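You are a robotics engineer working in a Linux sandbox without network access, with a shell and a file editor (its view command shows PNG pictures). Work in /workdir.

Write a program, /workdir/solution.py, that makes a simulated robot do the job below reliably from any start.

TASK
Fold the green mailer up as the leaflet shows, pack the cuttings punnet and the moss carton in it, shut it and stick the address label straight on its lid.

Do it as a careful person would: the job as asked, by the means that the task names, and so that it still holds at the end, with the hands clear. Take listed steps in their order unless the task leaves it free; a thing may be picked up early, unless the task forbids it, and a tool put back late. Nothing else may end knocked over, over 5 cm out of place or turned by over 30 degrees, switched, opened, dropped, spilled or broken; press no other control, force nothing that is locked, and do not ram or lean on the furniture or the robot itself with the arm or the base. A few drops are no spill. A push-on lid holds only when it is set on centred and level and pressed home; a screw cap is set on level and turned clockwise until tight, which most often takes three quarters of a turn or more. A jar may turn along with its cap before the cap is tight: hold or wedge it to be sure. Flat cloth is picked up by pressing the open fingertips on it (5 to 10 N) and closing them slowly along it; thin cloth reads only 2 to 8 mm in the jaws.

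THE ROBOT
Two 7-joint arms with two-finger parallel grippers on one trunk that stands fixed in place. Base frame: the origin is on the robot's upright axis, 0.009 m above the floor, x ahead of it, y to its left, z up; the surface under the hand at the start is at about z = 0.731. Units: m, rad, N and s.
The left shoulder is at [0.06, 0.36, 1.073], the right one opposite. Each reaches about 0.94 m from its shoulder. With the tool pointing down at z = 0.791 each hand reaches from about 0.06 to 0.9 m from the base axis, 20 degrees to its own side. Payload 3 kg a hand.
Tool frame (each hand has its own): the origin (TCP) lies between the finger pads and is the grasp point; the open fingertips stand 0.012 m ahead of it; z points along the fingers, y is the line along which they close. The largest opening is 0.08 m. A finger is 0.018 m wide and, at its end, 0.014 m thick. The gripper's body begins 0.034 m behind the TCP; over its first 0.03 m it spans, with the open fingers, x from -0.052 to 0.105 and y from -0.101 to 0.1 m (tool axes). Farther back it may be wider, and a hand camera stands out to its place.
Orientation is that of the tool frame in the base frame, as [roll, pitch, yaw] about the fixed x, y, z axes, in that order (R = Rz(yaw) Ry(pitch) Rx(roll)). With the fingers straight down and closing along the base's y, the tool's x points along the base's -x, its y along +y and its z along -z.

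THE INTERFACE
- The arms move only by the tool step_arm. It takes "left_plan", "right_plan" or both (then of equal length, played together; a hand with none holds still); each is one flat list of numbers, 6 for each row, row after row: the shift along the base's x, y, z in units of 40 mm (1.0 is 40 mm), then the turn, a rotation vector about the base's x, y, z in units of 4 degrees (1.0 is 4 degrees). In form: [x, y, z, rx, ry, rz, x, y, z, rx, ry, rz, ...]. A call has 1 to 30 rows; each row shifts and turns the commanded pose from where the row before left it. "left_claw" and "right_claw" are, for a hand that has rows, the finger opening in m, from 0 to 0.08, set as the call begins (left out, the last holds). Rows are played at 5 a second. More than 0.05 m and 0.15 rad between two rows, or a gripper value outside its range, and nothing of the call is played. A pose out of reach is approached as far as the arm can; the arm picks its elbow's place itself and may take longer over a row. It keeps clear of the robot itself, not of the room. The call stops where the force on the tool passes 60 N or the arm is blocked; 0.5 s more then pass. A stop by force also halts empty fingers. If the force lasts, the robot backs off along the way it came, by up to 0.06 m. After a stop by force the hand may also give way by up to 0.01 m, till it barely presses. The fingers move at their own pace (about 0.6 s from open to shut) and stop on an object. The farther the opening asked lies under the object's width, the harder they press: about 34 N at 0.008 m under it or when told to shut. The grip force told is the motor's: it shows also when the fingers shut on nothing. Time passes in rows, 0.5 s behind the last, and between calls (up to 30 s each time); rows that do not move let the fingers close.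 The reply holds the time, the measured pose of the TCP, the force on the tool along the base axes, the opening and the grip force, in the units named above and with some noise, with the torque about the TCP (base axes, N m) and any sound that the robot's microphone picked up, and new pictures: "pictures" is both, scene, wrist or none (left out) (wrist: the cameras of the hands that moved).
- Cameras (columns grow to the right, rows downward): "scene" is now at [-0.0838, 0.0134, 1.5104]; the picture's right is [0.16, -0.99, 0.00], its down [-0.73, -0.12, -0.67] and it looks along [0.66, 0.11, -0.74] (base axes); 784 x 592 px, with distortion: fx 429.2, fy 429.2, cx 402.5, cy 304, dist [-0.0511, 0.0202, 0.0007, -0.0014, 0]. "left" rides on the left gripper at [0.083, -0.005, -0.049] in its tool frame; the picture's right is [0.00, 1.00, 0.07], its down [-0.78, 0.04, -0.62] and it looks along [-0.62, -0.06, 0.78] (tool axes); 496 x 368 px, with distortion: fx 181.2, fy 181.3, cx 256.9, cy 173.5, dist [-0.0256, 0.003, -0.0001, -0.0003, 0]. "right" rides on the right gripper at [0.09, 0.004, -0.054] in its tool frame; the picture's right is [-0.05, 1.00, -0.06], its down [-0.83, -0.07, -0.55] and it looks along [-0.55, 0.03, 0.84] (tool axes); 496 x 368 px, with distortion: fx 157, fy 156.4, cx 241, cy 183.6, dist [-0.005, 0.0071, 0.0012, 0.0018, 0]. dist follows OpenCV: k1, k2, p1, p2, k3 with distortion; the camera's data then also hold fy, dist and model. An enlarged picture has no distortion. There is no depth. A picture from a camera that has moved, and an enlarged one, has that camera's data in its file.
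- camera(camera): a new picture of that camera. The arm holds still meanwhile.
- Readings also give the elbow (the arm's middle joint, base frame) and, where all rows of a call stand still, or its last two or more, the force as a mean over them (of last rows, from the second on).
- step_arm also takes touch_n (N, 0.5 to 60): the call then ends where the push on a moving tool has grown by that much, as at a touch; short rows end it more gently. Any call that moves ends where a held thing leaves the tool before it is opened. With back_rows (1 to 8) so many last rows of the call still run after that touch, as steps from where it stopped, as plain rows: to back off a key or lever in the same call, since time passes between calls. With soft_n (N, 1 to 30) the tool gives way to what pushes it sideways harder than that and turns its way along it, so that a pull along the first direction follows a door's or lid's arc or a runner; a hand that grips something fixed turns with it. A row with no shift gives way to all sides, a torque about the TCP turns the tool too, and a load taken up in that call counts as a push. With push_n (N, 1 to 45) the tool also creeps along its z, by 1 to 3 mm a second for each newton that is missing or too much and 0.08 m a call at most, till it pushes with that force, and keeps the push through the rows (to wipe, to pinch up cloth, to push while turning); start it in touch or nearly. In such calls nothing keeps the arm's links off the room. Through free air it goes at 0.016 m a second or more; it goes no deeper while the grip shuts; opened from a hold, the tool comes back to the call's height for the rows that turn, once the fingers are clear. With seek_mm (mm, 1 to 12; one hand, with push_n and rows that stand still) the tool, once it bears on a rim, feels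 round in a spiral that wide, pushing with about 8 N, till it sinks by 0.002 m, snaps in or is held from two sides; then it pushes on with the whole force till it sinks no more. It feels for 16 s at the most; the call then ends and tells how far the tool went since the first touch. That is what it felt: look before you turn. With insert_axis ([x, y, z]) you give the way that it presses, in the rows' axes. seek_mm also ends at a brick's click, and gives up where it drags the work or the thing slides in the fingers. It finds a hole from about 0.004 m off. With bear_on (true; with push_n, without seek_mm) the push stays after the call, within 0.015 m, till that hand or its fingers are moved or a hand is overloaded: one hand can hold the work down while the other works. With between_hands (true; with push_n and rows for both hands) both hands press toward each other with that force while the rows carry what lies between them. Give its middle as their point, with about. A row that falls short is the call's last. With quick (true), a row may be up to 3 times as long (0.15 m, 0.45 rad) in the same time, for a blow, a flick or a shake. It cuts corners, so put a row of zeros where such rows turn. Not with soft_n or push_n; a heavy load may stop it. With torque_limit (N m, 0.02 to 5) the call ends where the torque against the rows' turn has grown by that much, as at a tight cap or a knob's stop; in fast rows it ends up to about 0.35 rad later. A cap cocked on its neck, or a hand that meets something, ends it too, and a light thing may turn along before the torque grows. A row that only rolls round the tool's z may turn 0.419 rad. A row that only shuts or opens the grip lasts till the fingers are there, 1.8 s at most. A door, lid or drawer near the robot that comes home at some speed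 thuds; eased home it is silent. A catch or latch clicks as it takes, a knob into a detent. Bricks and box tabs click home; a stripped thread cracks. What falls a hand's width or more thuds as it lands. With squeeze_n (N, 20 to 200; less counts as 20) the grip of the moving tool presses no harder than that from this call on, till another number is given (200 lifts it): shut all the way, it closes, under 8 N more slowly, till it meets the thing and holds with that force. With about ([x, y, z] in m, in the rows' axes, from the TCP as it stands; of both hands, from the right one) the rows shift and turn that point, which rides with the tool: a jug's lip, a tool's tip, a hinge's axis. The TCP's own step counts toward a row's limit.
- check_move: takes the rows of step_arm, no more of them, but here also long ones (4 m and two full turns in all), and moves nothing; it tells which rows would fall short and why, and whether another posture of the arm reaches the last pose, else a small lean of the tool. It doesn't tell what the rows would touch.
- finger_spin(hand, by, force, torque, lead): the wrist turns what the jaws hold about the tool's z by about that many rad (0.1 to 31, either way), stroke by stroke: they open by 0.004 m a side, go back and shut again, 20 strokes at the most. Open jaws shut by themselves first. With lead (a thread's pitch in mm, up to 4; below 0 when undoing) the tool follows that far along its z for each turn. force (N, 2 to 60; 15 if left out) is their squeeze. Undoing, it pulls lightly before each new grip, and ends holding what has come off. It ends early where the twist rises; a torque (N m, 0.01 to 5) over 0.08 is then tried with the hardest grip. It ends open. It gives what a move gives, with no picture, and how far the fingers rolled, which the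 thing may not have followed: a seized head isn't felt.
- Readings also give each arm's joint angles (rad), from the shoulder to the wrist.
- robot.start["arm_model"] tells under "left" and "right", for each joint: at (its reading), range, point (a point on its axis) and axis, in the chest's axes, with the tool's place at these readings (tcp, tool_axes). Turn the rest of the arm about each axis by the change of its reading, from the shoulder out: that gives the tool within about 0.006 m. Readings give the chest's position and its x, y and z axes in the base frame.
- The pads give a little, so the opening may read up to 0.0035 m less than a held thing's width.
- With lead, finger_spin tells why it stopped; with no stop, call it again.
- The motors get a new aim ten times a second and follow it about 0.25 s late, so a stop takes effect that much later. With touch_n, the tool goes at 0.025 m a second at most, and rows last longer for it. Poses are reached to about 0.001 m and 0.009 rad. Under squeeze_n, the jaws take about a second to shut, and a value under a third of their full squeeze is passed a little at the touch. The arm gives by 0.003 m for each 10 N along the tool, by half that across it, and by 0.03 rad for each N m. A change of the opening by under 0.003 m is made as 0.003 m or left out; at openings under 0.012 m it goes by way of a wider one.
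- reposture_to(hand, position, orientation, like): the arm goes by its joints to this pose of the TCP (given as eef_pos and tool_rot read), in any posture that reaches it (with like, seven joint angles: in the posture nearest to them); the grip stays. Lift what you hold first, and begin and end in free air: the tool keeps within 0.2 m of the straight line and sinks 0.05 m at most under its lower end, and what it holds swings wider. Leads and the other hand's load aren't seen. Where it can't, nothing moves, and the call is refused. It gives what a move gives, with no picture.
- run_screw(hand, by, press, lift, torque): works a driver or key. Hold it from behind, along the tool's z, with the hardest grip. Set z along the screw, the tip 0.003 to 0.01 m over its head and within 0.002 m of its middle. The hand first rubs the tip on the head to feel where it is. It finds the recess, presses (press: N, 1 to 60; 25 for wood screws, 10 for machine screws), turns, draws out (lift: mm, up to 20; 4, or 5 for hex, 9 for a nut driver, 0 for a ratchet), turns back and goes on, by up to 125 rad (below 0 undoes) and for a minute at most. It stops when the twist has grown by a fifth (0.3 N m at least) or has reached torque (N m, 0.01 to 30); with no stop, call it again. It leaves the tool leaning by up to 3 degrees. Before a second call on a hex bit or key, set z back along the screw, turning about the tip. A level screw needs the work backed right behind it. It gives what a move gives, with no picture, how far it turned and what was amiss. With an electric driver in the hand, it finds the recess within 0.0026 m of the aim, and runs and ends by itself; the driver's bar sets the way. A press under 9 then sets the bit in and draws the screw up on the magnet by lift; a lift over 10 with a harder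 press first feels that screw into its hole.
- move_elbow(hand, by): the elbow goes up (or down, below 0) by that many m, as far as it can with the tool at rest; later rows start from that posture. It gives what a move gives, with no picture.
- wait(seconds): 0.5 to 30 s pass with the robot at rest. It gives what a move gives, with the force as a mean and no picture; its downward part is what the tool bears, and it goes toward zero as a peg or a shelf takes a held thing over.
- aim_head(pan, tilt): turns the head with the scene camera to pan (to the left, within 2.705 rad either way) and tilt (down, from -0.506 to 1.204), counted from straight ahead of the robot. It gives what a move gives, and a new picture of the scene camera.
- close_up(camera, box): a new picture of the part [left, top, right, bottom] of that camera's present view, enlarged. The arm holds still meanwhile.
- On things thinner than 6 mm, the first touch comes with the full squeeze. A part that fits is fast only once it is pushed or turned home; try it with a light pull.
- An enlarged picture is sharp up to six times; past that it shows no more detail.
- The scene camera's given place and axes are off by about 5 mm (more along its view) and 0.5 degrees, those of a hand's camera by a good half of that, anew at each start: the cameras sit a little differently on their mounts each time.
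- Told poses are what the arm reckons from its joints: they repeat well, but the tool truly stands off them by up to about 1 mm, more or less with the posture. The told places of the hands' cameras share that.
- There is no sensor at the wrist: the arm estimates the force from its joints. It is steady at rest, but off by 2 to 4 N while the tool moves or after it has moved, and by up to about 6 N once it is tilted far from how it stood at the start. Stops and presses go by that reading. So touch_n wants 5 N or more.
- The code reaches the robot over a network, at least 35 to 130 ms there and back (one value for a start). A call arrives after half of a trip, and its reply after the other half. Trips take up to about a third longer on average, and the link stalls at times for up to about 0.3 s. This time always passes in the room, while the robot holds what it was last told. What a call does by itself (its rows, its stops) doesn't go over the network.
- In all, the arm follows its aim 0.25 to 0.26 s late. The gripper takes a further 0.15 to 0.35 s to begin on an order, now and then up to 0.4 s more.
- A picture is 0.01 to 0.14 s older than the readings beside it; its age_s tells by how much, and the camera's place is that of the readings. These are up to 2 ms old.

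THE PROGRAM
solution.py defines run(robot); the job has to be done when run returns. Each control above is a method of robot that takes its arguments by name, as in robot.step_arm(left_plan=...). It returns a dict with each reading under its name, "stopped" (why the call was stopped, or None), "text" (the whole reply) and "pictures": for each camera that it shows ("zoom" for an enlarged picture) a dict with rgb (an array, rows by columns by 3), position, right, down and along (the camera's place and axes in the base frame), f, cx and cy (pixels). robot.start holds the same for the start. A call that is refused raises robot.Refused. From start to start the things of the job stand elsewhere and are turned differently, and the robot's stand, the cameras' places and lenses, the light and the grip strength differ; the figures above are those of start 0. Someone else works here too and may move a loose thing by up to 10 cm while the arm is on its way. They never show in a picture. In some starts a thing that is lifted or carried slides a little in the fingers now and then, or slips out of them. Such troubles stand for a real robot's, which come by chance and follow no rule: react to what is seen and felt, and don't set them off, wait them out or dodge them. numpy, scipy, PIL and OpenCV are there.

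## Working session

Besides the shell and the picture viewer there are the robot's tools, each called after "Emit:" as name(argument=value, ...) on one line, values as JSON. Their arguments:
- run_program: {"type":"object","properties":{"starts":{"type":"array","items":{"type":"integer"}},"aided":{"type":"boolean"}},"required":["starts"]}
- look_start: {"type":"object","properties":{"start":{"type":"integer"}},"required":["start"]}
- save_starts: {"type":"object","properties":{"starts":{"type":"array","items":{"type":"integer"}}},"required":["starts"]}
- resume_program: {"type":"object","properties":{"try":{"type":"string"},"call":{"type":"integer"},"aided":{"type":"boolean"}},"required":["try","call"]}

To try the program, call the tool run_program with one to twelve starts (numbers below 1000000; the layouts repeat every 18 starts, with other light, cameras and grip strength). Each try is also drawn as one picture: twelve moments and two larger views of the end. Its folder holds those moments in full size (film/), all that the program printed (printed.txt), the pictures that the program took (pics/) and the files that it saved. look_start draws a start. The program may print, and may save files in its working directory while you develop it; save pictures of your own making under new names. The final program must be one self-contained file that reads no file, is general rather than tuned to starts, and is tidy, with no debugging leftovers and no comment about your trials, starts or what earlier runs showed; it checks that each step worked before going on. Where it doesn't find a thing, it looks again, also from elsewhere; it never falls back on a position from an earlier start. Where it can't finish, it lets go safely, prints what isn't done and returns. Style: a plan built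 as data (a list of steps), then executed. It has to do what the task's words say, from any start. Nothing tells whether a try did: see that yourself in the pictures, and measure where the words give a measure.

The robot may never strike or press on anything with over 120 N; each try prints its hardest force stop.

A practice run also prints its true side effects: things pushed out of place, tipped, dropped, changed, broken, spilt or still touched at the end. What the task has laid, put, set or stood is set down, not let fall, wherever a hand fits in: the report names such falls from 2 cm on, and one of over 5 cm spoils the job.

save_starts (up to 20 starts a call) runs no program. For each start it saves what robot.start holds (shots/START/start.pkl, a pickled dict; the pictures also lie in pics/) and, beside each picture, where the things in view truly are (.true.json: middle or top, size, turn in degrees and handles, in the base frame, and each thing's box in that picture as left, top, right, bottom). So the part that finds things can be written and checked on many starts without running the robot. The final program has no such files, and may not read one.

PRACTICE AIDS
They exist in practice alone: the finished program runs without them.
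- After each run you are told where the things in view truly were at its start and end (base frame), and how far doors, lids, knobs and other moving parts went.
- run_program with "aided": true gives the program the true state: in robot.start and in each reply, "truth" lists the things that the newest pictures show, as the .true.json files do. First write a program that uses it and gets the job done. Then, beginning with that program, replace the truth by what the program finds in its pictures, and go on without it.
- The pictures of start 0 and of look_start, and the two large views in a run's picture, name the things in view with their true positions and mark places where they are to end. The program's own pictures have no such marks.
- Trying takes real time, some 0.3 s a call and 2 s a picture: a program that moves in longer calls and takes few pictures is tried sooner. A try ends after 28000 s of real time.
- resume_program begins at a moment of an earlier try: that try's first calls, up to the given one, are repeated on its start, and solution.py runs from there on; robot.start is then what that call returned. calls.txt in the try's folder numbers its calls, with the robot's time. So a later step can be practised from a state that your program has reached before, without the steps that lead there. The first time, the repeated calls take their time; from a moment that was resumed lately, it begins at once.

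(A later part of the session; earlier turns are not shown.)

Emit:
run_program(starts=[145,151,155,157,159,161,164,165,166,167,178,172])

```text
start 145: the program ran to its end; ended at 930 s after 562 calls; force stops 0; side effects: none; picture: runs/079_start145/film.png
truly, at the start (base frame, m): green mailer middle [0.487, 0.145, 0.736], turned -99.0 degrees; cuttings punnet middle [0.498, -0.423, 0.746], turned -39.0 degrees; green mailer inside top [0.491, 0.144, 0.738], turned -99.0 degrees; moss carton middle [0.371, -0.183, 0.743], turned 68.0 degrees; address label middle [0.491, -0.254, 0.81], turned -81.0 degrees; mailer leaflet middle [0.69, -0.357, 0.876], turned -103.0 degrees; label feeder middle [0.536, -0.247, 0.772], turned -81.0 degrees; light switch rocker middle [0.872, 0.11, 1.188], turned to 7.0 degrees (shut -7.0, open 7.0); green mailer lid middle [0.65, 0.118, 0.736], turned to -0.0 degrees (shut 90.0, open 0.0); green mailer back wall middle [0.569, 0.131, 0.736], turned to -0.0 degrees (shut 90.0, open 0.0); green mailer left lid wing middle [0.666, 0.217, 0.736], turned to 0.0 degrees (shut 90.0, open 0.0); green mailer left back ear middle [0.585, 0.238, 0.736], turned to 0.0 degrees (shut 90.0, open 0.0); green mailer tuck flap middle [0.726, 0.106, 0.736], turned to -0.0 degrees (shut 90.0, open 0.0); green mailer right lid wing middle [0.634, 0.02, 0.736], turned to 0.0 degrees (shut 90.0, open 0.0); green mailer right back ear middle [0.551, 0.026, 0.736], turned to 0.0 degrees (shut 90.0, open 0.0); corner post middle [0.504, -0.581, 0.804], turned -102.0 degrees
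truly, at the end (base frame, m): green mailer middle [0.468, 0.162, 0.736], turned -100.0 degrees; address label middle [0.465, 0.146, 0.799], turned -100.0 degrees; corner post middle [0.504, -0.581, 0.804], turned -102.0 degrees; mailer leaflet middle [0.69, -0.357, 0.876], turned -103.0 degrees; corner post middle [0.496, -0.618, 0.804], turned -102.0 degrees; green mailer left wall top middle [0.483, 0.246, 0.799], turned to 94.8 degrees (shut 90.0, open 0.0); corner post middle [0.488, -0.655, 0.804], turned -102.0 degrees; clear pane middle [0.349, -0.586, 0.793], turned -138.0 degrees; clear pane middle [0.323, -0.558, 0.793], turned -138.0 degrees; clear pane middle [0.375, -0.614, 0.793], turned -138.0 degrees; clear pane middle [0.295, -0.527, 0.793], turned -138.0 degrees; label feeder middle [0.536, -0.247, 0.772], turned -81.0 degrees; green mailer left outer wall middle [0.483, 0.249, 0.768], turned to 89.6 degrees (shut 90.0, open 0.0); green mailer left lid wing middle [0.482, 0.235, 0.774], turned to 97.9 degrees (shut 90.0, open 0.0); green mailer left front ear middle [0.454, 0.251, 0.767], turned to 89.4 degrees (shut 90.0, open 0.0); green mailer left inner wall middle [0.482, 0.242, 0.768], turned to 84.5 degrees (shut 90.0, open 0.0)
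truly, parts that move: light switch rocker turns from -7 (shut) to 7 (open) degrees: 7 at the start, 7 to 7 on the way, 7 at the end; green mailer lid turns from 90 (shut) to 0 (open) degrees: -0 at the start, -87.4 to 91.5 on the way, 91.5 at the end; green mailer back wall turns from 90 (shut) to 0 (open) degrees: -0 at the start, -0 to 146.2 on the way, 91.1 at the end; green mailer left lid wing turns from 90 (shut) to 0 (open) degrees: 0 at the start, 0 to 165.7 on the way, 97.9 at the end; green mailer left back ear turns from 90 (shut) to 0 (open) degrees: 0 at the start, -23 to 152.9 on the way, 89.5 at the end; green mailer tuck flap turns from 90 (shut) to 0 (open) degrees: -0 at the start, -0 to 114.4 on the way, 88.1 at the end; green mailer right lid wing turns from 90 (shut) to 0 (open) degrees: 0 at the start, 0 to 166.1 on the way, 97.4 at the end; green mailer right back ear turns from 90 (shut) to 0 (open) degrees: 0 at the start, -23.3 to 154 on the way, 89.5 at the end
The mailer is folded, packed, shut and labelled.

start 151: the program ran to its end; ended at 961 s after 561 calls; force stops 0; side effects: none; picture: runs/079_start151/film.png
truly, at the start (base frame, m): green mailer middle [0.586, 0.196, 0.749], turned -103.0 degrees; cuttings punnet middle [0.53, -0.154, 0.759], turned -137.0 degrees; green mailer inside top [0.59, 0.195, 0.751], turned -103.0 degrees; moss carton middle [0.512, -0.287, 0.756], turned 88.0 degrees; address label middle [0.639, -0.115, 0.823], turned -100.0 degrees; corner post middle [0.635, -0.453, 0.809], turned -96.0 degrees; label feeder middle [0.683, -0.123, 0.785], turned -100.0 degrees; mailer leaflet middle [0.814, -0.279, 0.889], turned -99.0 degrees; green mailer front wall middle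 [0.505, 0.215, 0.749], turned to -0.0 degrees (shut 90.0, open 0.0); corner post middle [0.632, -0.487, 0.809], turned -96.0 degrees; clear pane middle [0.5, -0.502, 0.799], turned -87.0 degrees; green mailer left front ear middle [0.531, 0.32, 0.749], turned to -0.0 degrees (shut 90.0, open 0.0); green mailer left outer wall middle [0.614, 0.313, 0.749], turned to -0.0 degrees (shut 90.0, open 0.0); clear pane middle [0.471, -0.504, 0.799], turned -87.0 degrees; green mailer back wall middle [0.667, 0.177, 0.749], turned to -0.0 degrees (shut 90.0, open 0.0); green mailer right front ear middle [0.482, 0.111, 0.749], turned to -0.0 degrees (shut 90.0, open 0.0)
truly, at the end (base frame, m): green mailer middle [0.548, 0.134, 0.749], turned -100.0 degrees; address label middle [0.546, 0.116, 0.812], turned -99.0 degrees; clear pane middle [0.5, -0.502, 0.799], turned -87.0 degrees; clear pane middle [0.471, -0.504, 0.799], turned -87.0 degrees; clear pane middle [0.434, -0.506, 0.799], turned -87.0 degrees; corner post middle [0.635, -0.453, 0.809], turned -96.0 degrees; clear pane middle [0.4, -0.508, 0.799], turned -87.0 degrees; corner post middle [0.632, -0.487, 0.809], turned -96.0 degrees; corner post middle [0.629, -0.52, 0.809], turned -96.0 degrees; corner post middle [0.625, -0.553, 0.809], turned -96.0 degrees; pane holder middle [0.452, -0.505, 0.759], turned -87.0 degrees; green mailer left wall top middle [0.562, 0.218, 0.812], turned to 94.7 degrees (shut 90.0, open 0.0); post holder middle [0.63, -0.503, 0.76], turned -96.0 degrees; green mailer left front ear middle [0.533, 0.223, 0.78], turned to 89.4 degrees (shut 90.0, open 0.0); green mailer left outer wall middle [0.562, 0.221, 0.781], turned to 89.6 degrees (shut 90.0, open 0.0); green mailer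 left lid wing middle [0.561, 0.207, 0.787], turned to 97.6 degrees (shut 90.0, open 0.0)
truly, parts that move: green mailer front wall turns from 90 (shut) to 0 (open) degrees: -0 at the start, -0 to 139.6 on the way, 89.2 at the end; green mailer left front ear turns from 90 (shut) to 0 (open) degrees: -0 at the start, -6.7 to 153.7 on the way, 89.4 at the end; green mailer left outer wall turns from 90 (shut) to 0 (open) degrees: -0 at the start, -2 to 90.4 on the way, 89.6 at the end; green mailer back wall turns from 90 (shut) to 0 (open) degrees: -0 at the start, -0 to 145.2 on the way, 91.2 at the end; green mailer right front ear turns from 90 (shut) to 0 (open) degrees: -0 at the start, -6.7 to 151.9 on the way, 89.4 at the end; green mailer left back ear turns from 90 (shut) to 0 (open) degrees: 0 at the start, -19.7 to 151.7 on the way, 89.5 at the end; green mailer right back ear turns from 90 (shut) to 0 (open) degrees: 0 at the start, -19.7 to 149.3 on the way, 89.5 at the end; green mailer lid turns from 90 (shut) to 0 (open) degrees: -0 at the start, -87.7 to 91.5 on the way, 91.5 at the end
The mailer is folded, packed, shut and labelled.

start 155: the program ran to its end; ended at 1008 s after 568 calls; force stops 0; side effects: none; picture: runs/079_start155/film.png
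truly, at the start (base frame, m): green mailer middle [0.526, 0.129, 0.74], turned -50.0 degrees; cuttings punnet middle [0.477, -0.307, 0.75], turned 91.0 degrees; green mailer inside top [0.529, 0.132, 0.742], turned -50.0 degrees; moss carton middle [0.442, -0.07, 0.747], turned -162.0 degrees; address label middle [0.545, -0.132, 0.814], turned -110.0 degrees; mailer leaflet middle [0.732, -0.276, 0.88], turned -101.0 degrees; label feeder middle [0.587, -0.147, 0.776], turned -110.0 degrees; green mailer left back ear middle [0.52, 0.264, 0.74], turned to 0.0 degrees (shut 90.0, open 0.0); green mailer left lid wing middle [0.588, 0.311, 0.74], turned to 0.0 degrees (shut 90.0, open 0.0); green mailer back wall middle [0.59, 0.183, 0.74], turned to -0.0 degrees (shut 90.0, open 0.0); green mailer lid middle [0.652, 0.235, 0.74], turned to -0.0 degrees (shut 90.0, open 0.0); green mailer left outer wall middle [0.449, 0.221, 0.74], turned to -0.0 degrees (shut 90.0, open 0.0); green mailer right inner wall middle [0.648, -0.015, 0.74], turned to -0.0 degrees (shut 90.0, open 0.0); green mailer left wall top middle [0.427, 0.248, 0.74], turned to -0.0 degrees (shut 90.0, open 0.0); green mailer right front ear middle [0.533, -0.006, 0.74], turned to -0.0 degrees (shut 90.0, open 0.0); green mailer left inner wall middle [0.405, 0.274, 0.74], turned to -0.0 degrees (shut 90.0, open 0.0)
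truly, at the end (base frame, m): green mailer middle [0.484, 0.201, 0.74], turned -100.0 degrees; address label middle [0.48, 0.18, 0.803], turned -100.0 degrees; corner post middle [0.468, -0.478, 0.8], turned -64.0 degrees; corner post middle [0.482, -0.508, 0.8], turned -64.0 degrees; corner post middle [0.497, -0.538, 0.8], turned -64.0 degrees; corner post middle [0.511, -0.568, 0.8], turned -64.0 degrees; clear pane middle [0.413, -0.522, 0.79], turned -60.0 degrees; green mailer left wall top middle [0.498, 0.285, 0.803], turned to 94.0 degrees (shut 90.0, open 0.0); clear pane middle [0.384, -0.539, 0.79], turned -60.0 degrees; post holder middle [0.49, -0.523, 0.751], turned -64.0 degrees; clear pane middle [0.352, -0.557, 0.79], turned -60.0 degrees; green mailer left outer wall middle [0.499, 0.288, 0.772], turned to 89.6 degrees (shut 90.0, open 0.0); green mailer left lid wing middle [0.498, 0.273, 0.778], turned to 98.9 degrees (shut 90.0, open 0.0); green mailer left front ear middle [0.469, 0.29, 0.77], turned to 89.5 degrees (shut 90.0, open 0.0); green mailer left inner wall middle [0.498, 0.281, 0.772], turned to 85.3 degrees (shut 90.0, open 0.0); clear pane middle [0.324, -0.574, 0.79], turned -60.0 degrees
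truly, parts that move: green mailer left back ear turns from 90 (shut) to 0 (open) degrees: 0 at the start, -22.8 to 152.5 on the way, 89.5 at the end; green mailer left lid wing turns from 90 (shut) to 0 (open) degrees: 0 at the start, 0 to 165.7 on the way, 98.9 at the end; green mailer back wall turns from 90 (shut) to 0 (open) degrees: -0 at the start, -0 to 146.1 on the way, 91.1 at the end; green mailer lid turns from 90 (shut) to 0 (open) degrees: -0 at the start, -88.8 to 91.5 on the way, 91.5 at the end; green mailer left outer wall turns from 90 (shut) to 0 (open) degrees: -0 at the start, -2 to 90.4 on the way, 89.6 at the end; green mailer right inner wall turns from 90 (shut) to 0 (open) degrees: -0 at the start, -0 to 101.4 on the way, 87.8 at the end; green mailer left wall top turns from 90 (shut) to 0 (open) degrees: -0 at the start, -0.4 to 98.7 on the way, 94 at the end; green mailer right front ear turns from 90 (shut) to 0 (open) degrees: -0 at the start, -13.2 to 150.3 on the way, 89.4 at the end
The mailer is folded, packed, shut and labelled.

start 157: the program ran to its end; ended at 961 s after 569 calls; force stops 0; side effects: none; picture: runs/079_start157/film.png
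truly, at the start (base frame, m): green mailer middle [0.552, 0.223, 0.736], turned -63.0 degrees; cuttings punnet middle [0.489, -0.305, 0.745], turned 80.0 degrees; green mailer inside top [0.555, 0.225, 0.737], turned -63.0 degrees; moss carton middle [0.484, -0.133, 0.742], turned -157.0 degrees; address label middle [0.601, -0.139, 0.809], turned -72.0 degrees; label feeder middle [0.644, -0.125, 0.772], turned -72.0 degrees; mailer leaflet middle [0.81, -0.274, 0.876], turned -91.0 degrees; light switch rocker middle [0.89, 0.239, 1.187], turned to 7.0 degrees (shut -7.0, open 7.0); green mailer back wall middle [0.626, 0.26, 0.736], turned to -0.0 degrees (shut 90.0, open 0.0); green mailer lid middle [0.699, 0.297, 0.736], turned to -0.0 degrees (shut 90.0, open 0.0); green mailer right back ear middle [0.673, 0.164, 0.736], turned to 0.0 degrees (shut 90.0, open 0.0); green mailer right lid wing middle [0.744, 0.208, 0.736], turned to 0.0 degrees (shut 90.0, open 0.0); green mailer left back ear middle [0.576, 0.356, 0.736], turned to 0.0 degrees (shut 90.0, open 0.0); green mailer left lid wing middle [0.653, 0.386, 0.736], turned to 0.0 degrees (shut 90.0, open 0.0); corner post middle [0.661, -0.478, 0.803], turned -97.0 degrees; green mailer right outer wall middle [0.606, 0.116, 0.736], turned to -0.0 degrees (shut 90.0, open 0.0)
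truly, at the end (base frame, m): green mailer middle [0.491, 0.179, 0.736], turned -91.0 degrees; address label middle [0.494, 0.159, 0.798], turned -91.0 degrees; clear pane middle [0.538, -0.578, 0.791], turned -79.0 degrees; clear pane middle [0.505, -0.585, 0.791], turned -79.0 degrees; corner post middle [0.661, -0.478, 0.803], turned -97.0 degrees; clear pane middle [0.468, -0.593, 0.791], turned -79.0 degrees; corner post middle [0.656, -0.515, 0.803], turned -97.0 degrees; green mailer left wall top middle [0.492, 0.264, 0.798], turned to 94.1 degrees (shut 90.0, open 0.0); corner post middle [0.652, -0.552, 0.803], turned -97.0 degrees; clear pane middle [0.427, -0.601, 0.791], turned -79.0 degrees; corner post middle [0.647, -0.589, 0.803], turned -97.0 degrees; green mailer left outer wall middle [0.492, 0.267, 0.767], turned to 89.6 degrees (shut 90.0, open 0.0); green mailer left lid wing middle [0.493, 0.252, 0.773], turned to 98.2 degrees (shut 90.0, open 0.0); green mailer left inner wall middle [0.492, 0.26, 0.767], turned to 85.2 degrees (shut 90.0, open 0.0); green mailer left front ear middle [0.462, 0.264, 0.766], turned to 89.5 degrees (shut 90.0, open 0.0); pane holder middle [0.485, -0.589, 0.747], turned -79.0 degrees
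truly, parts that move: light switch rocker turns from -7 (shut) to 7 (open) degrees: 7 at the start, 7 to 7 on the way, 7 at the end; green mailer back wall turns from 90 (shut) to 0 (open) degrees: -0 at the start, -0 to 146.3 on the way, 91.1 at the end; green mailer lid turns from 90 (shut) to 0 (open) degrees: -0 at the start, -86.4 to 91.5 on the way, 91.5 at the end; green mailer right back ear turns from 90 (shut) to 0 (open) degrees: 0 at the start, -23.1 to 155.6 on the way, 89.4 at the end; green mailer right lid wing turns from 90 (shut) to 0 (open) degrees: 0 at the start, 0 to 164.6 on the way, 96.9 at the end; green mailer left back ear turns from 90 (shut) to 0 (open) degrees: 0 at the start, -23.1 to 151.6 on the way, 89.5 at the end; green mailer left lid wing turns from 90 (shut) to 0 (open) degrees: 0 at the start, 0 to 165.7 on the way, 98.2 at the end; green mailer right outer wall turns from 90 (shut) to 0 (open) degrees: -0 at the start, -1.4 to 90.4 on the way, 89.6 at the end
The mailer is folded, packed, shut and labelled.

start 159: the program ran to its end; ended at 1184 s after 706 calls; force stops 0; side effects: none; picture: runs/079_start159/film.png
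truly, at the start (base frame, m): green mailer middle [0.499, 0.314, 0.749], turned -103.0 degrees; cuttings punnet middle [0.578, -0.192, 0.759], turned 44.0 degrees; green mailer inside top [0.502, 0.313, 0.751], turned -103.0 degrees; moss carton middle [0.424, -0.246, 0.756], turned 100.0 degrees; address label middle [0.457, -0.006, 0.823], turned -102.0 degrees; green mailer left outer wall middle [0.526, 0.431, 0.749], turned to -0.0 degrees (shut 90.0, open 0.0); green mailer left back ear middle [0.602, 0.401, 0.749], turned to 0.0 degrees (shut 90.0, open 0.0); green mailer back wall middle [0.58, 0.296, 0.749], turned to -0.0 degrees (shut 90.0, open 0.0); green mailer left wall top middle [0.533, 0.465, 0.749], turned to -0.0 degrees (shut 90.0, open 0.0); green mailer left front ear middle [0.443, 0.437, 0.749], turned to -0.0 degrees (shut 90.0, open 0.0); green mailer left inner wall middle [0.541, 0.498, 0.749], turned to -0.0 degrees (shut 90.0, open 0.0); label feeder middle [0.501, -0.015, 0.785], turned -102.0 degrees; green mailer left lid wing middle [0.681, 0.375, 0.749], turned to 0.0 degrees (shut 90.0, open 0.0); green mailer front wall middle [0.418, 0.333, 0.749], turned to 0.0 degrees (shut 90.0, open 0.0); green mailer lid middle [0.659, 0.277, 0.749], turned to -0.0 degrees (shut 90.0, open 0.0); light switch rocker middle [0.79, 0.362, 1.2], turned to 7.0 degrees (shut -7.0, open 7.0)
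truly, at the end (base frame, m): green mailer middle [0.468, 0.236, 0.749], turned -96.0 degrees; address label middle [0.465, 0.216, 0.812], turned -95.0 degrees; light switch rocker middle [0.79, 0.362, 1.2], turned to 7.0 degrees (shut -7.0, open 7.0); clear pane middle [0.502, -0.475, 0.802], turned -58.0 degrees; clear pane middle [0.533, -0.456, 0.802], turned -58.0 degrees; corner post middle [0.593, -0.432, 0.813], turned -60.0 degrees; clear pane middle [0.472, -0.494, 0.802], turned -58.0 degrees; corner post middle [0.611, -0.462, 0.813], turned -60.0 degrees; clear pane middle [0.438, -0.515, 0.802], turned -58.0 degrees; green mailer left wall top middle [0.477, 0.32, 0.812], turned to 94.1 degrees (shut 90.0, open 0.0); corner post middle [0.629, -0.493, 0.813], turned -60.0 degrees; corner post middle [0.647, -0.524, 0.813], turned -60.0 degrees; green mailer left lid wing middle [0.477, 0.309, 0.787], turned to 98.2 degrees (shut 90.0, open 0.0); green mailer left outer wall middle [0.477, 0.324, 0.781], turned to 89.6 degrees (shut 90.0, open 0.0); green mailer left inner wall middle [0.476, 0.317, 0.781], turned to 85.2 degrees (shut 90.0, open 0.0); pane holder middle [0.485, -0.485, 0.76], turned -58.0 degrees
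truly, parts that move: green mailer left outer wall turns from 90 (shut) to 0 (open) degrees: -0 at the start, -2 to 90.4 on the way, 89.6 at the end; green mailer left back ear turns from 90 (shut) to 0 (open) degrees: 0 at the start, -23.6 to 152.2 on the way, 89.5 at the end; green mailer back wall turns from 90 (shut) to 0 (open) degrees: -0 at the start, -0 to 146.5 on the way, 91.1 at the end; green mailer left wall top turns from 90 (shut) to 0 (open) degrees: -0 at the start, -0.3 to 99.4 on the way, 94.1 at the end; green mailer left front ear turns from 90 (shut) to 0 (open) degrees: -0 at the start, -14 to 153.1 on the way, 89.5 at the end; green mailer left inner wall turns from 90 (shut) to 0 (open) degrees: -0 at the start, -0 to 100.7 on the way, 85.2 at the end; green mailer left lid wing turns from 90 (shut) to 0 (open) degrees: 0 at the start, 0 to 165.3 on the way, 98.2 at the end; green mailer front wall turns from 90 (shut) to 0 (open) degrees: 0 at the start, 0 to 143.2 on the way, 89.3 at the end
Could not pack the punnet: the fingers came down on something
The mailer is folded, packed, shut and labelled.

start 161: the program ran to its end; ended at 978 s after 576 calls; force stops 0; side effects: none; picture: runs/079_start161/film.png
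truly, at the start (base frame, m): green mailer middle [0.569, 0.121, 0.734], turned -100.0 degrees; cuttings punnet middle [0.615, -0.349, 0.743], turned 86.0 degrees; green mailer inside top [0.573, 0.12, 0.735], turned -100.0 degrees; moss carton middle [0.45, -0.209, 0.741], turned 132.0 degrees; address label middle [0.579, -0.179, 0.807], turned -94.0 degrees; label feeder middle [0.624, -0.182, 0.77], turned -94.0 degrees; green mailer left back ear middle [0.668, 0.213, 0.734], turned to 0.0 degrees (shut 90.0, open 0.0); green mailer left outer wall middle [0.589, 0.239, 0.734], turned to -0.0 degrees (shut 90.0, open 0.0); clear pane middle [0.439, -0.535, 0.789], turned -123.0 degrees; green mailer left wall top middle [0.595, 0.274, 0.734], turned to -0.0 degrees (shut 90.0, open 0.0); green mailer back wall middle [0.651, 0.107, 0.734], turned to -0.0 degrees (shut 90.0, open 0.0); green mailer left lid wing middle [0.748, 0.192, 0.734], turned to 0.0 degrees (shut 90.0, open 0.0); green mailer left inner wall middle [0.601, 0.307, 0.734], turned to -0.0 degrees (shut 90.0, open 0.0); green mailer lid middle [0.732, 0.094, 0.734], turned to -0.0 degrees (shut 90.0, open 0.0); green mailer left front ear middle [0.507, 0.241, 0.734], turned to -0.0 degrees (shut 90.0, open 0.0); clear pane middle [0.473, -0.558, 0.789], turned -123.0 degrees
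truly, at the end (base frame, m): green mailer middle [0.47, 0.156, 0.734], turned -94.0 degrees; address label middle [0.47, 0.136, 0.796], turned -94.0 degrees; clear pane middle [0.439, -0.535, 0.789], turned -123.0 degrees; clear pane middle [0.473, -0.558, 0.789], turned -123.0 degrees; clear pane middle [0.505, -0.578, 0.789], turned -123.0 degrees; clear pane middle [0.536, -0.598, 0.789], turned -123.0 degrees; corner post middle [0.633, -0.583, 0.8], turned -94.0 degrees; green mailer left wall top middle [0.477, 0.241, 0.796], turned to 94.1 degrees (shut 90.0, open 0.0); corner post middle [0.631, -0.62, 0.8], turned -94.0 degrees; pane holder middle [0.487, -0.567, 0.745], turned -123.0 degrees; green mailer left outer wall middle [0.477, 0.244, 0.765], turned to 89.6 degrees (shut 90.0, open 0.0); green mailer left lid wing middle [0.477, 0.229, 0.772], turned to 98.2 degrees (shut 90.0, open 0.0); green mailer left inner wall middle [0.476, 0.237, 0.765], turned to 85.2 degrees (shut 90.0, open 0.0); corner post middle [0.629, -0.658, 0.8], turned -94.0 degrees; green mailer left front ear middle [0.448, 0.243, 0.764], turned to 89.5 degrees (shut 90.0, open 0.0); mailer leaflet middle [0.786, -0.317, 0.874], turned -92.0 degrees
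truly, parts that move: green mailer left back ear turns from 90 (shut) to 0 (open) degrees: 0 at the start, -22.9 to 150.9 on the way, 89.5 at the end; green mailer left outer wall turns from 90 (shut) to 0 (open) degrees: -0 at the start, -2 to 90.4 on the way, 89.6 at the end; green mailer left wall top turns from 90 (shut) to 0 (open) degrees: -0 at the start, -0.4 to 99.4 on the way, 94.1 at the end; green mailer back wall turns from 90 (shut) to 0 (open) degrees: -0 at the start, -0 to 146.5 on the way, 91.1 at the end; green mailer left lid wing turns from 90 (shut) to 0 (open) degrees: 0 at the start, 0 to 164.7 on the way, 98.2 at the end; green mailer left inner wall turns from 90 (shut) to 0 (open) degrees: -0 at the start, -0 to 110.7 on the way, 85.2 at the end; green mailer lid turns from 90 (shut) to 0 (open) degrees: -0 at the start, -88.7 to 91.5 on the way, 91.5 at the end; green mailer left front ear turns from 90 (shut) to 0 (open) degrees: -0 at the start, -8.5 to 153.2 on the way, 89.5 at the end
The mailer is folded, packed, shut and labelled.

start 164: the program ran to its end; ended at 1018 s after 619 calls; force stops 0; side effects: none; picture: runs/079_start164/film.png
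truly, at the start (base frame, m): green mailer middle [0.566, 0.419, 0.751], turned -59.0 degrees; cuttings punnet middle [0.54, -0.066, 0.761], turned 41.0 degrees; green mailer inside top [0.57, 0.421, 0.753], turned -59.0 degrees; moss carton middle [0.483, 0.06, 0.759], turned 93.0 degrees; address label middle [0.593, 0.098, 0.825], turned -69.0 degrees; label feeder middle [0.635, 0.114, 0.787], turned -69.0 degrees; mailer leaflet middle [0.838, -0.012, 0.892], turned -83.0 degrees; clear pane middle [0.552, -0.254, 0.804], turned -135.0 degrees; clear pane middle [0.577, -0.279, 0.804], turned -135.0 degrees; corner post middle [0.732, -0.256, 0.814], turned -96.0 degrees; green mailer left outer wall middle [0.505, 0.522, 0.751], turned to -0.0 degrees (shut 90.0, open 0.0); green mailer left front ear middle [0.441, 0.469, 0.751], turned to -0.0 degrees (shut 90.0, open 0.0); green mailer left wall top middle [0.487, 0.552, 0.751], turned to -0.0 degrees (shut 90.0, open 0.0); green mailer left inner wall middle [0.469, 0.581, 0.751], turned to -0.0 degrees (shut 90.0, open 0.0); clear pane middle [0.605, -0.306, 0.804], turned -135.0 degrees; green mailer left back ear middle [0.581, 0.553, 0.751], turned to 0.0 degrees (shut 90.0, open 0.0)
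truly, at the end (base frame, m): green mailer middle [0.487, 0.291, 0.751], turned -81.0 degrees; address label middle [0.489, 0.275, 0.814], turned -81.0 degrees; green mailer left wall top middle [0.475, 0.375, 0.814], turned to 94.4 degrees (shut 90.0, open 0.0); green mailer left lid wing middle [0.478, 0.365, 0.789], turned to 95.8 degrees (shut 90.0, open 0.0); green mailer lid middle [0.488, 0.291, 0.812], turned to 91.5 degrees (shut 90.0, open 0.0); green mailer left outer wall middle [0.474, 0.378, 0.783], turned to 89.6 degrees (shut 90.0, open 0.0); green mailer left inner wall middle [0.475, 0.371, 0.783], turned to 84.9 degrees (shut 90.0, open 0.0); green mailer left front ear middle [0.446, 0.371, 0.782], turned to 89.4 degrees (shut 90.0, open 0.0); clear pane middle [0.627, -0.328, 0.804], turned -135.0 degrees; clear pane middle [0.605, -0.306, 0.804], turned -135.0 degrees; clear pane middle [0.577, -0.279, 0.804], turned -135.0 degrees; green mailer back wall middle [0.538, 0.299, 0.783], turned to 91.1 degrees (shut 90.0, open 0.0); clear pane middle [0.552, -0.254, 0.804], turned -135.0 degrees; green mailer front wall middle [0.436, 0.283, 0.783], turned to 89.3 degrees (shut 90.0, open 0.0); green mailer tuck flap middle [0.439, 0.284, 0.782], turned to 88.1 degrees (shut 90.0, open 0.0); green mailer right wall top middle [0.5, 0.207, 0.815], turned to 89.5 degrees (shut 90.0, open 0.0)
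truly, parts that move: green mailer left outer wall turns from 90 (shut) to 0 (open) degrees: -0 at the start, -2 to 90.4 on the way, 89.6 at the end; green mailer left front ear turns from 90 (shut) to 0 (open) degrees: -0 at the start, -0.6 to 154.3 on the way, 89.4 at the end; green mailer left wall top turns from 90 (shut) to 0 (open) degrees: -0 at the start, -0.4 to 99.4 on the way, 94.4 at the end; green mailer left inner wall turns from 90 (shut) to 0 (open) degrees: -0 at the start, -0 to 109 on the way, 84.9 at the end; green mailer left back ear turns from 90 (shut) to 0 (open) degrees: 0 at the start, -23.3 to 150.5 on the way, 89.5 at the end; light switch rocker turns from -7 (shut) to 7 (open) degrees: 7 at the start, 7 to 7 on the way, 7 at the end; green mailer front wall turns from 90 (shut) to 0 (open) degrees: 0 at the start, 0 to 141.6 on the way, 89.3 at the end; green mailer back wall turns from 90 (shut) to 0 (open) degrees: -0 at the start, -0 to 146.3 on the way, 91.1 at the end
The mailer is folded, packed, shut and labelled.

start 165: the program ran to its end; ended at 1021 s after 625 calls; force stops 0; side effects: none; picture: runs/079_start165/film.png
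truly, at the start (base frame, m): green mailer middle [0.595, 0.171, 0.749], turned -5.0 degrees; cuttings punnet middle [0.42, -0.282, 0.759], turned 0.0 degrees; green mailer inside top [0.595, 0.175, 0.751], turned -5.0 degrees; moss carton middle [0.423, -0.09, 0.756], turned -154.0 degrees; address label middle [0.535, -0.141, 0.823], turned -109.0 degrees; green mailer back wall middle [0.603, 0.254, 0.749], turned to -0.0 degrees (shut 90.0, open 0.0); green mailer lid middle [0.61, 0.335, 0.749], turned to -0.0 degrees (shut 90.0, open 0.0); mailer leaflet middle [0.722, -0.269, 0.889], turned -100.0 degrees; green mailer left back ear middle [0.495, 0.262, 0.749], turned to 0.0 degrees (shut 90.0, open 0.0); green mailer left lid wing middle [0.511, 0.344, 0.749], turned to 0.0 degrees (shut 90.0, open 0.0); green mailer right back ear middle [0.71, 0.243, 0.749], turned to 0.0 degrees (shut 90.0, open 0.0); green mailer right lid wing middle [0.71, 0.326, 0.749], turned to 0.0 degrees (shut 90.0, open 0.0); green mailer tuck flap middle [0.617, 0.412, 0.749], turned to -0.0 degrees (shut 90.0, open 0.0); label feeder middle [0.578, -0.156, 0.785], turned -109.0 degrees; green mailer left outer wall middle [0.476, 0.182, 0.749], turned to -0.0 degrees (shut 90.0, open 0.0); green mailer right outer wall middle [0.714, 0.16, 0.749], turned to -0.0 degrees (shut 90.0, open 0.0)
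truly, at the end (base frame, m): green mailer middle [0.466, 0.202, 0.749], turned -97.0 degrees; address label middle [0.462, 0.182, 0.812], turned -97.0 degrees; corner post middle [0.535, -0.502, 0.811], turned -95.0 degrees; clear pane middle [0.455, -0.49, 0.801], turned -127.0 degrees; corner post middle [0.532, -0.536, 0.811], turned -95.0 degrees; clear pane middle [0.427, -0.469, 0.801], turned -127.0 degrees; clear pane middle [0.397, -0.446, 0.801], turned -127.0 degrees; corner post middle [0.528, -0.57, 0.811], turned -95.0 degrees; green mailer left wall top middle [0.477, 0.286, 0.812], turned to 94.2 degrees (shut 90.0, open 0.0); clear pane middle [0.369, -0.425, 0.801], turned -127.0 degrees; corner post middle [0.525, -0.605, 0.811], turned -95.0 degrees; green mailer left outer wall middle [0.477, 0.289, 0.781], turned to 89.6 degrees (shut 90.0, open 0.0); green mailer left lid wing middle [0.477, 0.275, 0.787], turned to 96.1 degrees (shut 90.0, open 0.0); pane holder middle [0.412, -0.457, 0.759], turned -127.0 degrees; green mailer left inner wall middle [0.476, 0.282, 0.781], turned to 85.1 degrees (shut 90.0, open 0.0); green mailer left front ear middle [0.448, 0.29, 0.78], turned to 89.4 degrees (shut 90.0, open 0.0)
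truly, parts that move: green mailer back wall turns from 90 (shut) to 0 (open) degrees: -0 at the start, -0 to 146.7 on the way, 91.1 at the end; green mailer lid turns from 90 (shut) to 0 (open) degrees: -0 at the start, -87.3 to 91.5 on the way, 91.5 at the end; green mailer left back ear turns from 90 (shut) to 0 (open) degrees: 0 at the start, -23.8 to 153.8 on the way, 89.5 at the end; green mailer left lid wing turns from 90 (shut) to 0 (open) degrees: 0 at the start, 0 to 165.3 on the way, 96.1 at the end; green mailer right back ear turns from 90 (shut) to 0 (open) degrees: 0 at the start, -24.7 to 153.7 on the way, 89.5 at the end; green mailer right lid wing turns from 90 (shut) to 0 (open) degrees: 0 at the start, 0 to 163.6 on the way, 97 at the end; green mailer tuck flap turns from 90 (shut) to 0 (open) degrees: -0 at the start, -0 to 114.6 on the way, 88.1 at the end; green mailer left outer wall turns from 90 (shut) to 0 (open) degrees: -0 at the start, -2 to 90.4 on the way, 89.6 at the end
The mailer is folded, packed, shut and labelled.

start 166: the program ran to its end; ended at 1367 s after 897 calls; force stops 0; side effects: none; picture: runs/079_start166/film.png
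truly, at the start (base frame, m): green mailer middle [0.574, 0.393, 0.744], turned -55.0 degrees; cuttings punnet middle [0.711, -0.023, 0.754], turned -146.0 degrees; green mailer inside top [0.578, 0.396, 0.746], turned -55.0 degrees; moss carton middle [0.586, 0.096, 0.751], turned 122.0 degrees; address label middle [0.687, 0.115, 0.818], turned -53.0 degrees; green mailer left front ear middle [0.446, 0.434, 0.744], turned to -0.0 degrees (shut 90.0, open 0.0); green mailer front wall middle [0.507, 0.346, 0.744], turned to 0.0 degrees (shut 90.0, open 0.0); green mailer left outer wall middle [0.505, 0.492, 0.744], turned to -0.0 degrees (shut 90.0, open 0.0); green mailer left wall top middle [0.485, 0.52, 0.744], turned to -0.0 degrees (shut 90.0, open 0.0); green mailer left inner wall middle [0.466, 0.548, 0.744], turned to -0.0 degrees (shut 90.0, open 0.0); green mailer left back ear middle [0.579, 0.528, 0.744], turned to 0.0 degrees (shut 90.0, open 0.0); green mailer right front ear middle [0.569, 0.258, 0.744], turned to -0.0 degrees (shut 90.0, open 0.0); label feeder middle [0.723, 0.142, 0.78], turned -53.0 degrees; green mailer back wall middle [0.642, 0.441, 0.744], turned to -0.0 degrees (shut 90.0, open 0.0); green mailer right outer wall middle [0.643, 0.295, 0.744], turned to -0.0 degrees (shut 90.0, open 0.0); green mailer right wall top middle [0.663, 0.266, 0.744], turned to -0.0 degrees (shut 90.0, open 0.0)
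truly, at the end (base frame, m): green mailer middle [0.507, 0.271, 0.744], turned -77.0 degrees; address label middle [0.512, 0.254, 0.807], turned -77.0 degrees; green mailer left wall top middle [0.488, 0.354, 0.807], turned to 94.7 degrees (shut 90.0, open 0.0); green mailer left lid wing middle [0.492, 0.344, 0.782], turned to 95.6 degrees (shut 90.0, open 0.0); green mailer left outer wall middle [0.487, 0.358, 0.776], turned to 89.6 degrees (shut 90.0, open 0.0); green mailer left inner wall middle [0.489, 0.351, 0.776], turned to 84.6 degrees (shut 90.0, open 0.0); green mailer lid middle [0.508, 0.272, 0.805], turned to 91.5 degrees (shut 90.0, open 0.0); green mailer left front ear middle [0.459, 0.347, 0.774], turned to 89.5 degrees (shut 90.0, open 0.0); green mailer back wall middle [0.557, 0.283, 0.776], turned to 91.1 degrees (shut 90.0, open 0.0); green mailer tuck flap middle [0.46, 0.26, 0.775], turned to 88.1 degrees (shut 90.0, open 0.0); green mailer front wall middle [0.457, 0.259, 0.775], turned to 89.3 degrees (shut 90.0, open 0.0); clear pane middle [0.642, -0.272, 0.795], turned -75.0 degrees; green mailer right wall top middle [0.527, 0.189, 0.807], turned to 90.4 degrees (shut 90.0, open 0.0); clear pane middle [0.675, -0.263, 0.795], turned -75.0 degrees; green mailer right lid wing middle [0.526, 0.2, 0.782], turned to 97.5 degrees (shut 90.0, open 0.0); green mailer right inner wall middle [0.526, 0.192, 0.776], turned to 88.9 degrees (shut 90.0, open 0.0)
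truly, parts that move: green mailer left front ear turns from 90 (shut) to 0 (open) degrees: -0 at the start, -16.3 to 153.3 on the way, 89.5 at the end; green mailer front wall turns from 90 (shut) to 0 (open) degrees: 0 at the start, 0 to 143.8 on the way, 89.3 at the end; green mailer left outer wall turns from 90 (shut) to 0 (open) degrees: -0 at the start, -2 to 90.4 on the way, 89.6 at the end; green mailer left wall top turns from 90 (shut) to 0 (open) degrees: -0 at the start, -0.4 to 99 on the way, 94.7 at the end; green mailer left inner wall turns from 90 (shut) to 0 (open) degrees: -0 at the start, -0 to 110 on the way, 84.6 at the end; green mailer left back ear turns from 90 (shut) to 0 (open) degrees: 0 at the start, -23.9 to 150.8 on the way, 89.5 at the end; green mailer right front ear turns from 90 (shut) to 0 (open) degrees: -0 at the start, -16.3 to 153 on the way, 89.4 at the end; green mailer back wall turns from 90 (shut) to 0 (open) degrees: -0 at the start, -0 to 146.5 on the way, 91.1 at the end
Could not pack the punnet: stopped in row 6 (right hand): the held thing left the tool; the commanded pose is now the measured one
The mailer is folded, packed, shut and labelled.

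start 167: the program ran to its end; ended at 1284 s after 721 calls; force stops 2, the hardest at 60 N; side effects: none; picture: runs/079_start167/film.png
truly, at the start (base frame, m): green mailer middle [0.608, 0.361, 0.736], turned -168.0 degrees; cuttings punnet middle [0.576, 0.036, 0.745], turned -162.0 degrees; green mailer inside top [0.609, 0.357, 0.737], turned -168.0 degrees; moss carton middle [0.51, -0.251, 0.743], turned -84.0 degrees; address label middle [0.543, -0.083, 0.81], turned -71.0 degrees; green mailer front wall middle [0.591, 0.442, 0.736], turned to 0.0 degrees (shut 90.0, open 0.0); green mailer right outer wall middle [0.491, 0.336, 0.736], turned to -0.0 degrees (shut 90.0, open 0.0); green mailer back wall middle [0.626, 0.28, 0.736], turned to -0.0 degrees (shut 90.0, open 0.0); green mailer right front ear middle [0.486, 0.418, 0.736], turned to -0.0 degrees (shut 90.0, open 0.0); green mailer right back ear middle [0.52, 0.259, 0.736], turned to 0.0 degrees (shut 90.0, open 0.0); label feeder middle [0.586, -0.068, 0.772], turned -71.0 degrees; green mailer right wall top middle [0.457, 0.328, 0.736], turned to -0.0 degrees (shut 90.0, open 0.0); green mailer left outer wall middle [0.725, 0.387, 0.736], turned to -0.0 degrees (shut 90.0, open 0.0); green mailer left front ear middle [0.696, 0.464, 0.736], turned to -0.0 degrees (shut 90.0, open 0.0); green mailer right inner wall middle [0.424, 0.321, 0.736], turned to -0.0 degrees (shut 90.0, open 0.0); green mailer left back ear middle [0.731, 0.304, 0.736], turned to 0.0 degrees (shut 90.0, open 0.0)
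truly, at the end (base frame, m): green mailer middle [0.476, 0.2, 0.736], turned -92.0 degrees; address label middle [0.48, 0.179, 0.799], turned -92.0 degrees; clear pane middle [0.507, -0.448, 0.79], turned -116.0 degrees; clear pane middle [0.47, -0.43, 0.79], turned -116.0 degrees; clear pane middle [0.54, -0.464, 0.79], turned -116.0 degrees; clear pane middle [0.572, -0.48, 0.79], turned -116.0 degrees; green mailer left wall top middle [0.478, 0.285, 0.799], turned to 94.4 degrees (shut 90.0, open 0.0); corner post middle [0.648, -0.487, 0.801], turned -107.0 degrees; corner post middle [0.659, -0.452, 0.801], turned -107.0 degrees; corner post middle [0.637, -0.522, 0.801], turned -107.0 degrees; corner post middle [0.67, -0.417, 0.801], turned -107.0 degrees; pane holder middle [0.521, -0.455, 0.747], turned -116.0 degrees; green mailer left outer wall middle [0.479, 0.288, 0.768], turned to 89.6 degrees (shut 90.0, open 0.0); green mailer left lid wing middle [0.48, 0.273, 0.774], turned to 97.6 degrees (shut 90.0, open 0.0); green mailer left inner wall middle [0.478, 0.281, 0.768], turned to 85.0 degrees (shut 90.0, open 0.0); green mailer left front ear middle [0.449, 0.285, 0.766], turned to 89.5 degrees (shut 90.0, open 0.0)
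truly, parts that move: green mailer front wall turns from 90 (shut) to 0 (open) degrees: 0 at the start, 0 to 142.3 on the way, 89.3 at the end; green mailer right outer wall turns from 90 (shut) to 0 (open) degrees: -0 at the start, -1.9 to 90.4 on the way, 89.6 at the end; green mailer back wall turns from 90 (shut) to 0 (open) degrees: -0 at the start, -0 to 146.8 on the way, 91.1 at the end; green mailer right front ear turns from 90 (shut) to 0 (open) degrees: -0 at the start, -12.2 to 150.4 on the way, 89.4 at the end; green mailer right back ear turns from 90 (shut) to 0 (open) degrees: 0 at the start, -24.9 to 155.3 on the way, 89.4 at the end; green mailer right wall top turns from 90 (shut) to 0 (open) degrees: -0 at the start, -0.3 to 92.9 on the way, 90 at the end; green mailer left outer wall turns from 90 (shut) to 0 (open) degrees: -0 at the start, -2 to 90.4 on the way, 89.6 at the end; green mailer left front ear turns from 90 (shut) to 0 (open) degrees: -0 at the start, -12.2 to 156.1 on the way, 89.5 at the end
Could not make room at the punnet: stopped in row 5 (right hand): the force on the tool passed its limit at 60 N (the readings are from after the stop); the commanded pose is now the measured one
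Could not make room at the punnet: stopped in row 22 (right hand): the force on the tool passed its limit at 60 N (the readings are from after the stop); the commanded pose is now the measured one
Could not make room at the punnet: the punnet is not where it was seen
The mailer is folded, packed, shut and labelled.

start 178: the program ran to its end; ended at 969 s after 569 calls; force stops 0; side effects: none; picture: runs/079_start178/film.png
truly, at the start (base frame, m): green mailer middle [0.567, 0.184, 0.741], turned -114.0 degrees; cuttings punnet middle [0.538, -0.175, 0.75], turned 27.0 degrees; green mailer inside top [0.571, 0.183, 0.742], turned -114.0 degrees; moss carton middle [0.483, -0.404, 0.748], turned -122.0 degrees; address label middle [0.566, -0.281, 0.815], turned -89.0 degrees; label feeder middle [0.611, -0.281, 0.777], turned -89.0 degrees; mailer leaflet middle [0.775, -0.332, 0.881], turned -94.0 degrees; light switch rocker middle [0.923, 0.153, 1.192], turned to 7.0 degrees (shut -7.0, open 7.0); green mailer left outer wall middle [0.617, 0.294, 0.741], turned to -0.0 degrees (shut 90.0, open 0.0); green mailer left back ear middle [0.686, 0.249, 0.741], turned to 0.0 degrees (shut 90.0, open 0.0); green mailer left wall top middle [0.631, 0.325, 0.741], turned to -0.0 degrees (shut 90.0, open 0.0); green mailer left inner wall middle [0.645, 0.356, 0.741], turned to -0.0 degrees (shut 90.0, open 0.0); green mailer back wall middle [0.643, 0.15, 0.741], turned to -0.0 degrees (shut 90.0, open 0.0); green mailer left front ear middle [0.538, 0.316, 0.741], turned to -0.0 degrees (shut 90.0, open 0.0); green mailer left lid wing middle [0.758, 0.207, 0.741], turned to 0.0 degrees (shut 90.0, open 0.0); green mailer front wall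 middle [0.492, 0.218, 0.741], turned to 0.0 degrees (shut 90.0, open 0.0)
truly, at the end (base frame, m): green mailer middle [0.508, 0.125, 0.741], turned -94.0 degrees; address label middle [0.509, 0.107, 0.803], turned -94.0 degrees; corner post middle [0.608, -0.566, 0.808], turned -59.0 degrees; corner post middle [0.627, -0.598, 0.808], turned -59.0 degrees; clear pane middle [0.479, -0.644, 0.796], turned -97.0 degrees; clear pane middle [0.438, -0.639, 0.796], turned -97.0 degrees; clear pane middle [0.516, -0.648, 0.796], turned -97.0 degrees; green mailer left wall top middle [0.513, 0.21, 0.804], turned to 94.4 degrees (shut 90.0, open 0.0); clear pane middle [0.553, -0.653, 0.796], turned -97.0 degrees; label feeder middle [0.611, -0.281, 0.777], turned -89.0 degrees; corner post middle [0.647, -0.63, 0.808], turned -59.0 degrees; mailer leaflet middle [0.775, -0.332, 0.881], turned -94.0 degrees; green mailer left outer wall middle [0.514, 0.213, 0.773], turned to 89.6 degrees (shut 90.0, open 0.0); green mailer left front ear middle [0.484, 0.212, 0.771], turned to 89.4 degrees (shut 90.0, open 0.0); green mailer left lid wing middle [0.514, 0.198, 0.779], turned to 98.3 degrees (shut 90.0, open 0.0); green mailer left inner wall middle [0.513, 0.206, 0.773], turned to 85.0 degrees (shut 90.0, open 0.0)
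truly, parts that move: light switch rocker turns from -7 (shut) to 7 (open) degrees: 7 at the start, 7 to 7 on the way, 7 at the end; green mailer left outer wall turns from 90 (shut) to 0 (open) degrees: -0 at the start, -2 to 90.4 on the way, 89.6 at the end; green mailer left back ear turns from 90 (shut) to 0 (open) degrees: 0 at the start, -21.4 to 152.2 on the way, 89.5 at the end; green mailer left wall top turns from 90 (shut) to 0 (open) degrees: -0 at the start, -0.4 to 99.2 on the way, 94.4 at the end; green mailer left inner wall turns from 90 (shut) to 0 (open) degrees: -0 at the start, -0 to 103.5 on the way, 85 at the end; green mailer back wall turns from 90 (shut) to 0 (open) degrees: -0 at the start, -0 to 145.6 on the way, 91.1 at the end; green mailer left front ear turns from 90 (shut) to 0 (open) degrees: -0 at the start, -9.3 to 152.6 on the way, 89.4 at the end; green mailer left lid wing turns from 90 (shut) to 0 (open) degrees: 0 at the start, 0 to 164.7 on the way, 98.3 at the end
The mailer is folded, packed, shut and labelled.

start 172: the program ran to its end; ended at 1031 s after 623 calls; force stops 0; side effects: none; picture: runs/079_start172/film.png
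truly, at the start (base frame, m): green mailer middle [0.5, 0.23, 0.735], turned -94.0 degrees; cuttings punnet middle [0.517, -0.144, 0.745], turned -30.0 degrees; green mailer inside top [0.504, 0.23, 0.737], turned -94.0 degrees; moss carton middle [0.69, -0.217, 0.742], turned 16.0 degrees; address label middle [0.58, -0.035, 0.809], turned -79.0 degrees; green mailer front wall middle [0.417, 0.235, 0.735], turned to 0.0 degrees (shut 90.0, open 0.0); green mailer back wall middle [0.583, 0.225, 0.735], turned to -0.0 degrees (shut 90.0, open 0.0); green mailer right outer wall middle [0.492, 0.11, 0.735], turned to -0.0 degrees (shut 90.0, open 0.0); green mailer right front ear middle [0.411, 0.128, 0.735], turned to -0.0 degrees (shut 90.0, open 0.0); green mailer right back ear middle [0.574, 0.117, 0.735], turned to 0.0 degrees (shut 90.0, open 0.0); green mailer left outer wall middle [0.508, 0.35, 0.735], turned to -0.0 degrees (shut 90.0, open 0.0); green mailer left front ear middle [0.425, 0.343, 0.735], turned to -0.0 degrees (shut 90.0, open 0.0); clear pane middle [0.633, -0.403, 0.788], turned -62.0 degrees; green mailer right wall top middle [0.49, 0.075, 0.735], turned to -0.0 degrees (shut 90.0, open 0.0); green mailer left back ear middle [0.588, 0.332, 0.735], turned to 0.0 degrees (shut 90.0, open 0.0); corner post middle [0.753, -0.364, 0.799], turned -67.0 degrees
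truly, at the end (base frame, m): green mailer middle [0.472, 0.212, 0.735], turned -86.0 degrees; address label middle [0.474, 0.191, 0.798], turned -86.0 degrees; light switch rocker middle [0.798, 0.425, 1.187], turned to 7.0 degrees (shut -7.0, open 7.0); clear pane middle [0.539, -0.453, 0.788], turned -62.0 degrees; clear pane middle [0.571, -0.437, 0.788], turned -62.0 degrees; clear pane middle [0.605, -0.418, 0.788], turned -62.0 degrees; green mailer left wall top middle [0.466, 0.297, 0.798], turned to 94.3 degrees (shut 90.0, open 0.0); clear pane middle [0.633, -0.403, 0.788], turned -62.0 degrees; green mailer left lid wing middle [0.468, 0.287, 0.773], turned to 94.7 degrees (shut 90.0, open 0.0); green mailer left outer wall middle [0.465, 0.301, 0.767], turned to 89.6 degrees (shut 90.0, open 0.0); green mailer left inner wall middle [0.466, 0.293, 0.767], turned to 85.1 degrees (shut 90.0, open 0.0); pane holder middle [0.588, -0.427, 0.746], turned -62.0 degrees; green mailer left front ear middle [0.437, 0.295, 0.766], turned to 89.4 degrees (shut 90.0, open 0.0); green mailer lid middle [0.472, 0.212, 0.796], turned to 91.5 degrees (shut 90.0, open 0.0); corner post middle [0.753, -0.364, 0.799], turned -67.0 degrees; green mailer back wall middle [0.523, 0.216, 0.767], turned to 91.1 degrees (shut 90.0, open 0.0)
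truly, parts that move: green mailer front wall turns from 90 (shut) to 0 (open) degrees: 0 at the start, 0 to 142 on the way, 89.3 at the end; green mailer back wall turns from 90 (shut) to 0 (open) degrees: -0 at the start, -0 to 146.5 on the way, 91.1 at the end; green mailer right outer wall turns from 90 (shut) to 0 (open) degrees: -0 at the start, -2 to 90.4 on the way, 89.6 at the end; green mailer right front ear turns from 90 (shut) to 0 (open) degrees: -0 at the start, -11.5 to 150.8 on the way, 89.4 at the end; green mailer right back ear turns from 90 (shut) to 0 (open) degrees: 0 at the start, -24 to 155.7 on the way, 89.4 at the end; green mailer left outer wall turns from 90 (shut) to 0 (open) degrees: -0 at the start, -2 to 90.4 on the way, 89.6 at the end; green mailer left front ear turns from 90 (shut) to 0 (open) degrees: -0 at the start, -11.5 to 155.3 on the way, 89.4 at the end; green mailer right wall top turns from 90 (shut) to 0 (open) degrees: -0 at the start, -0.3 to 95.2 on the way, 91.1 at the end
The mailer is folded, packed, shut and labelled.
```

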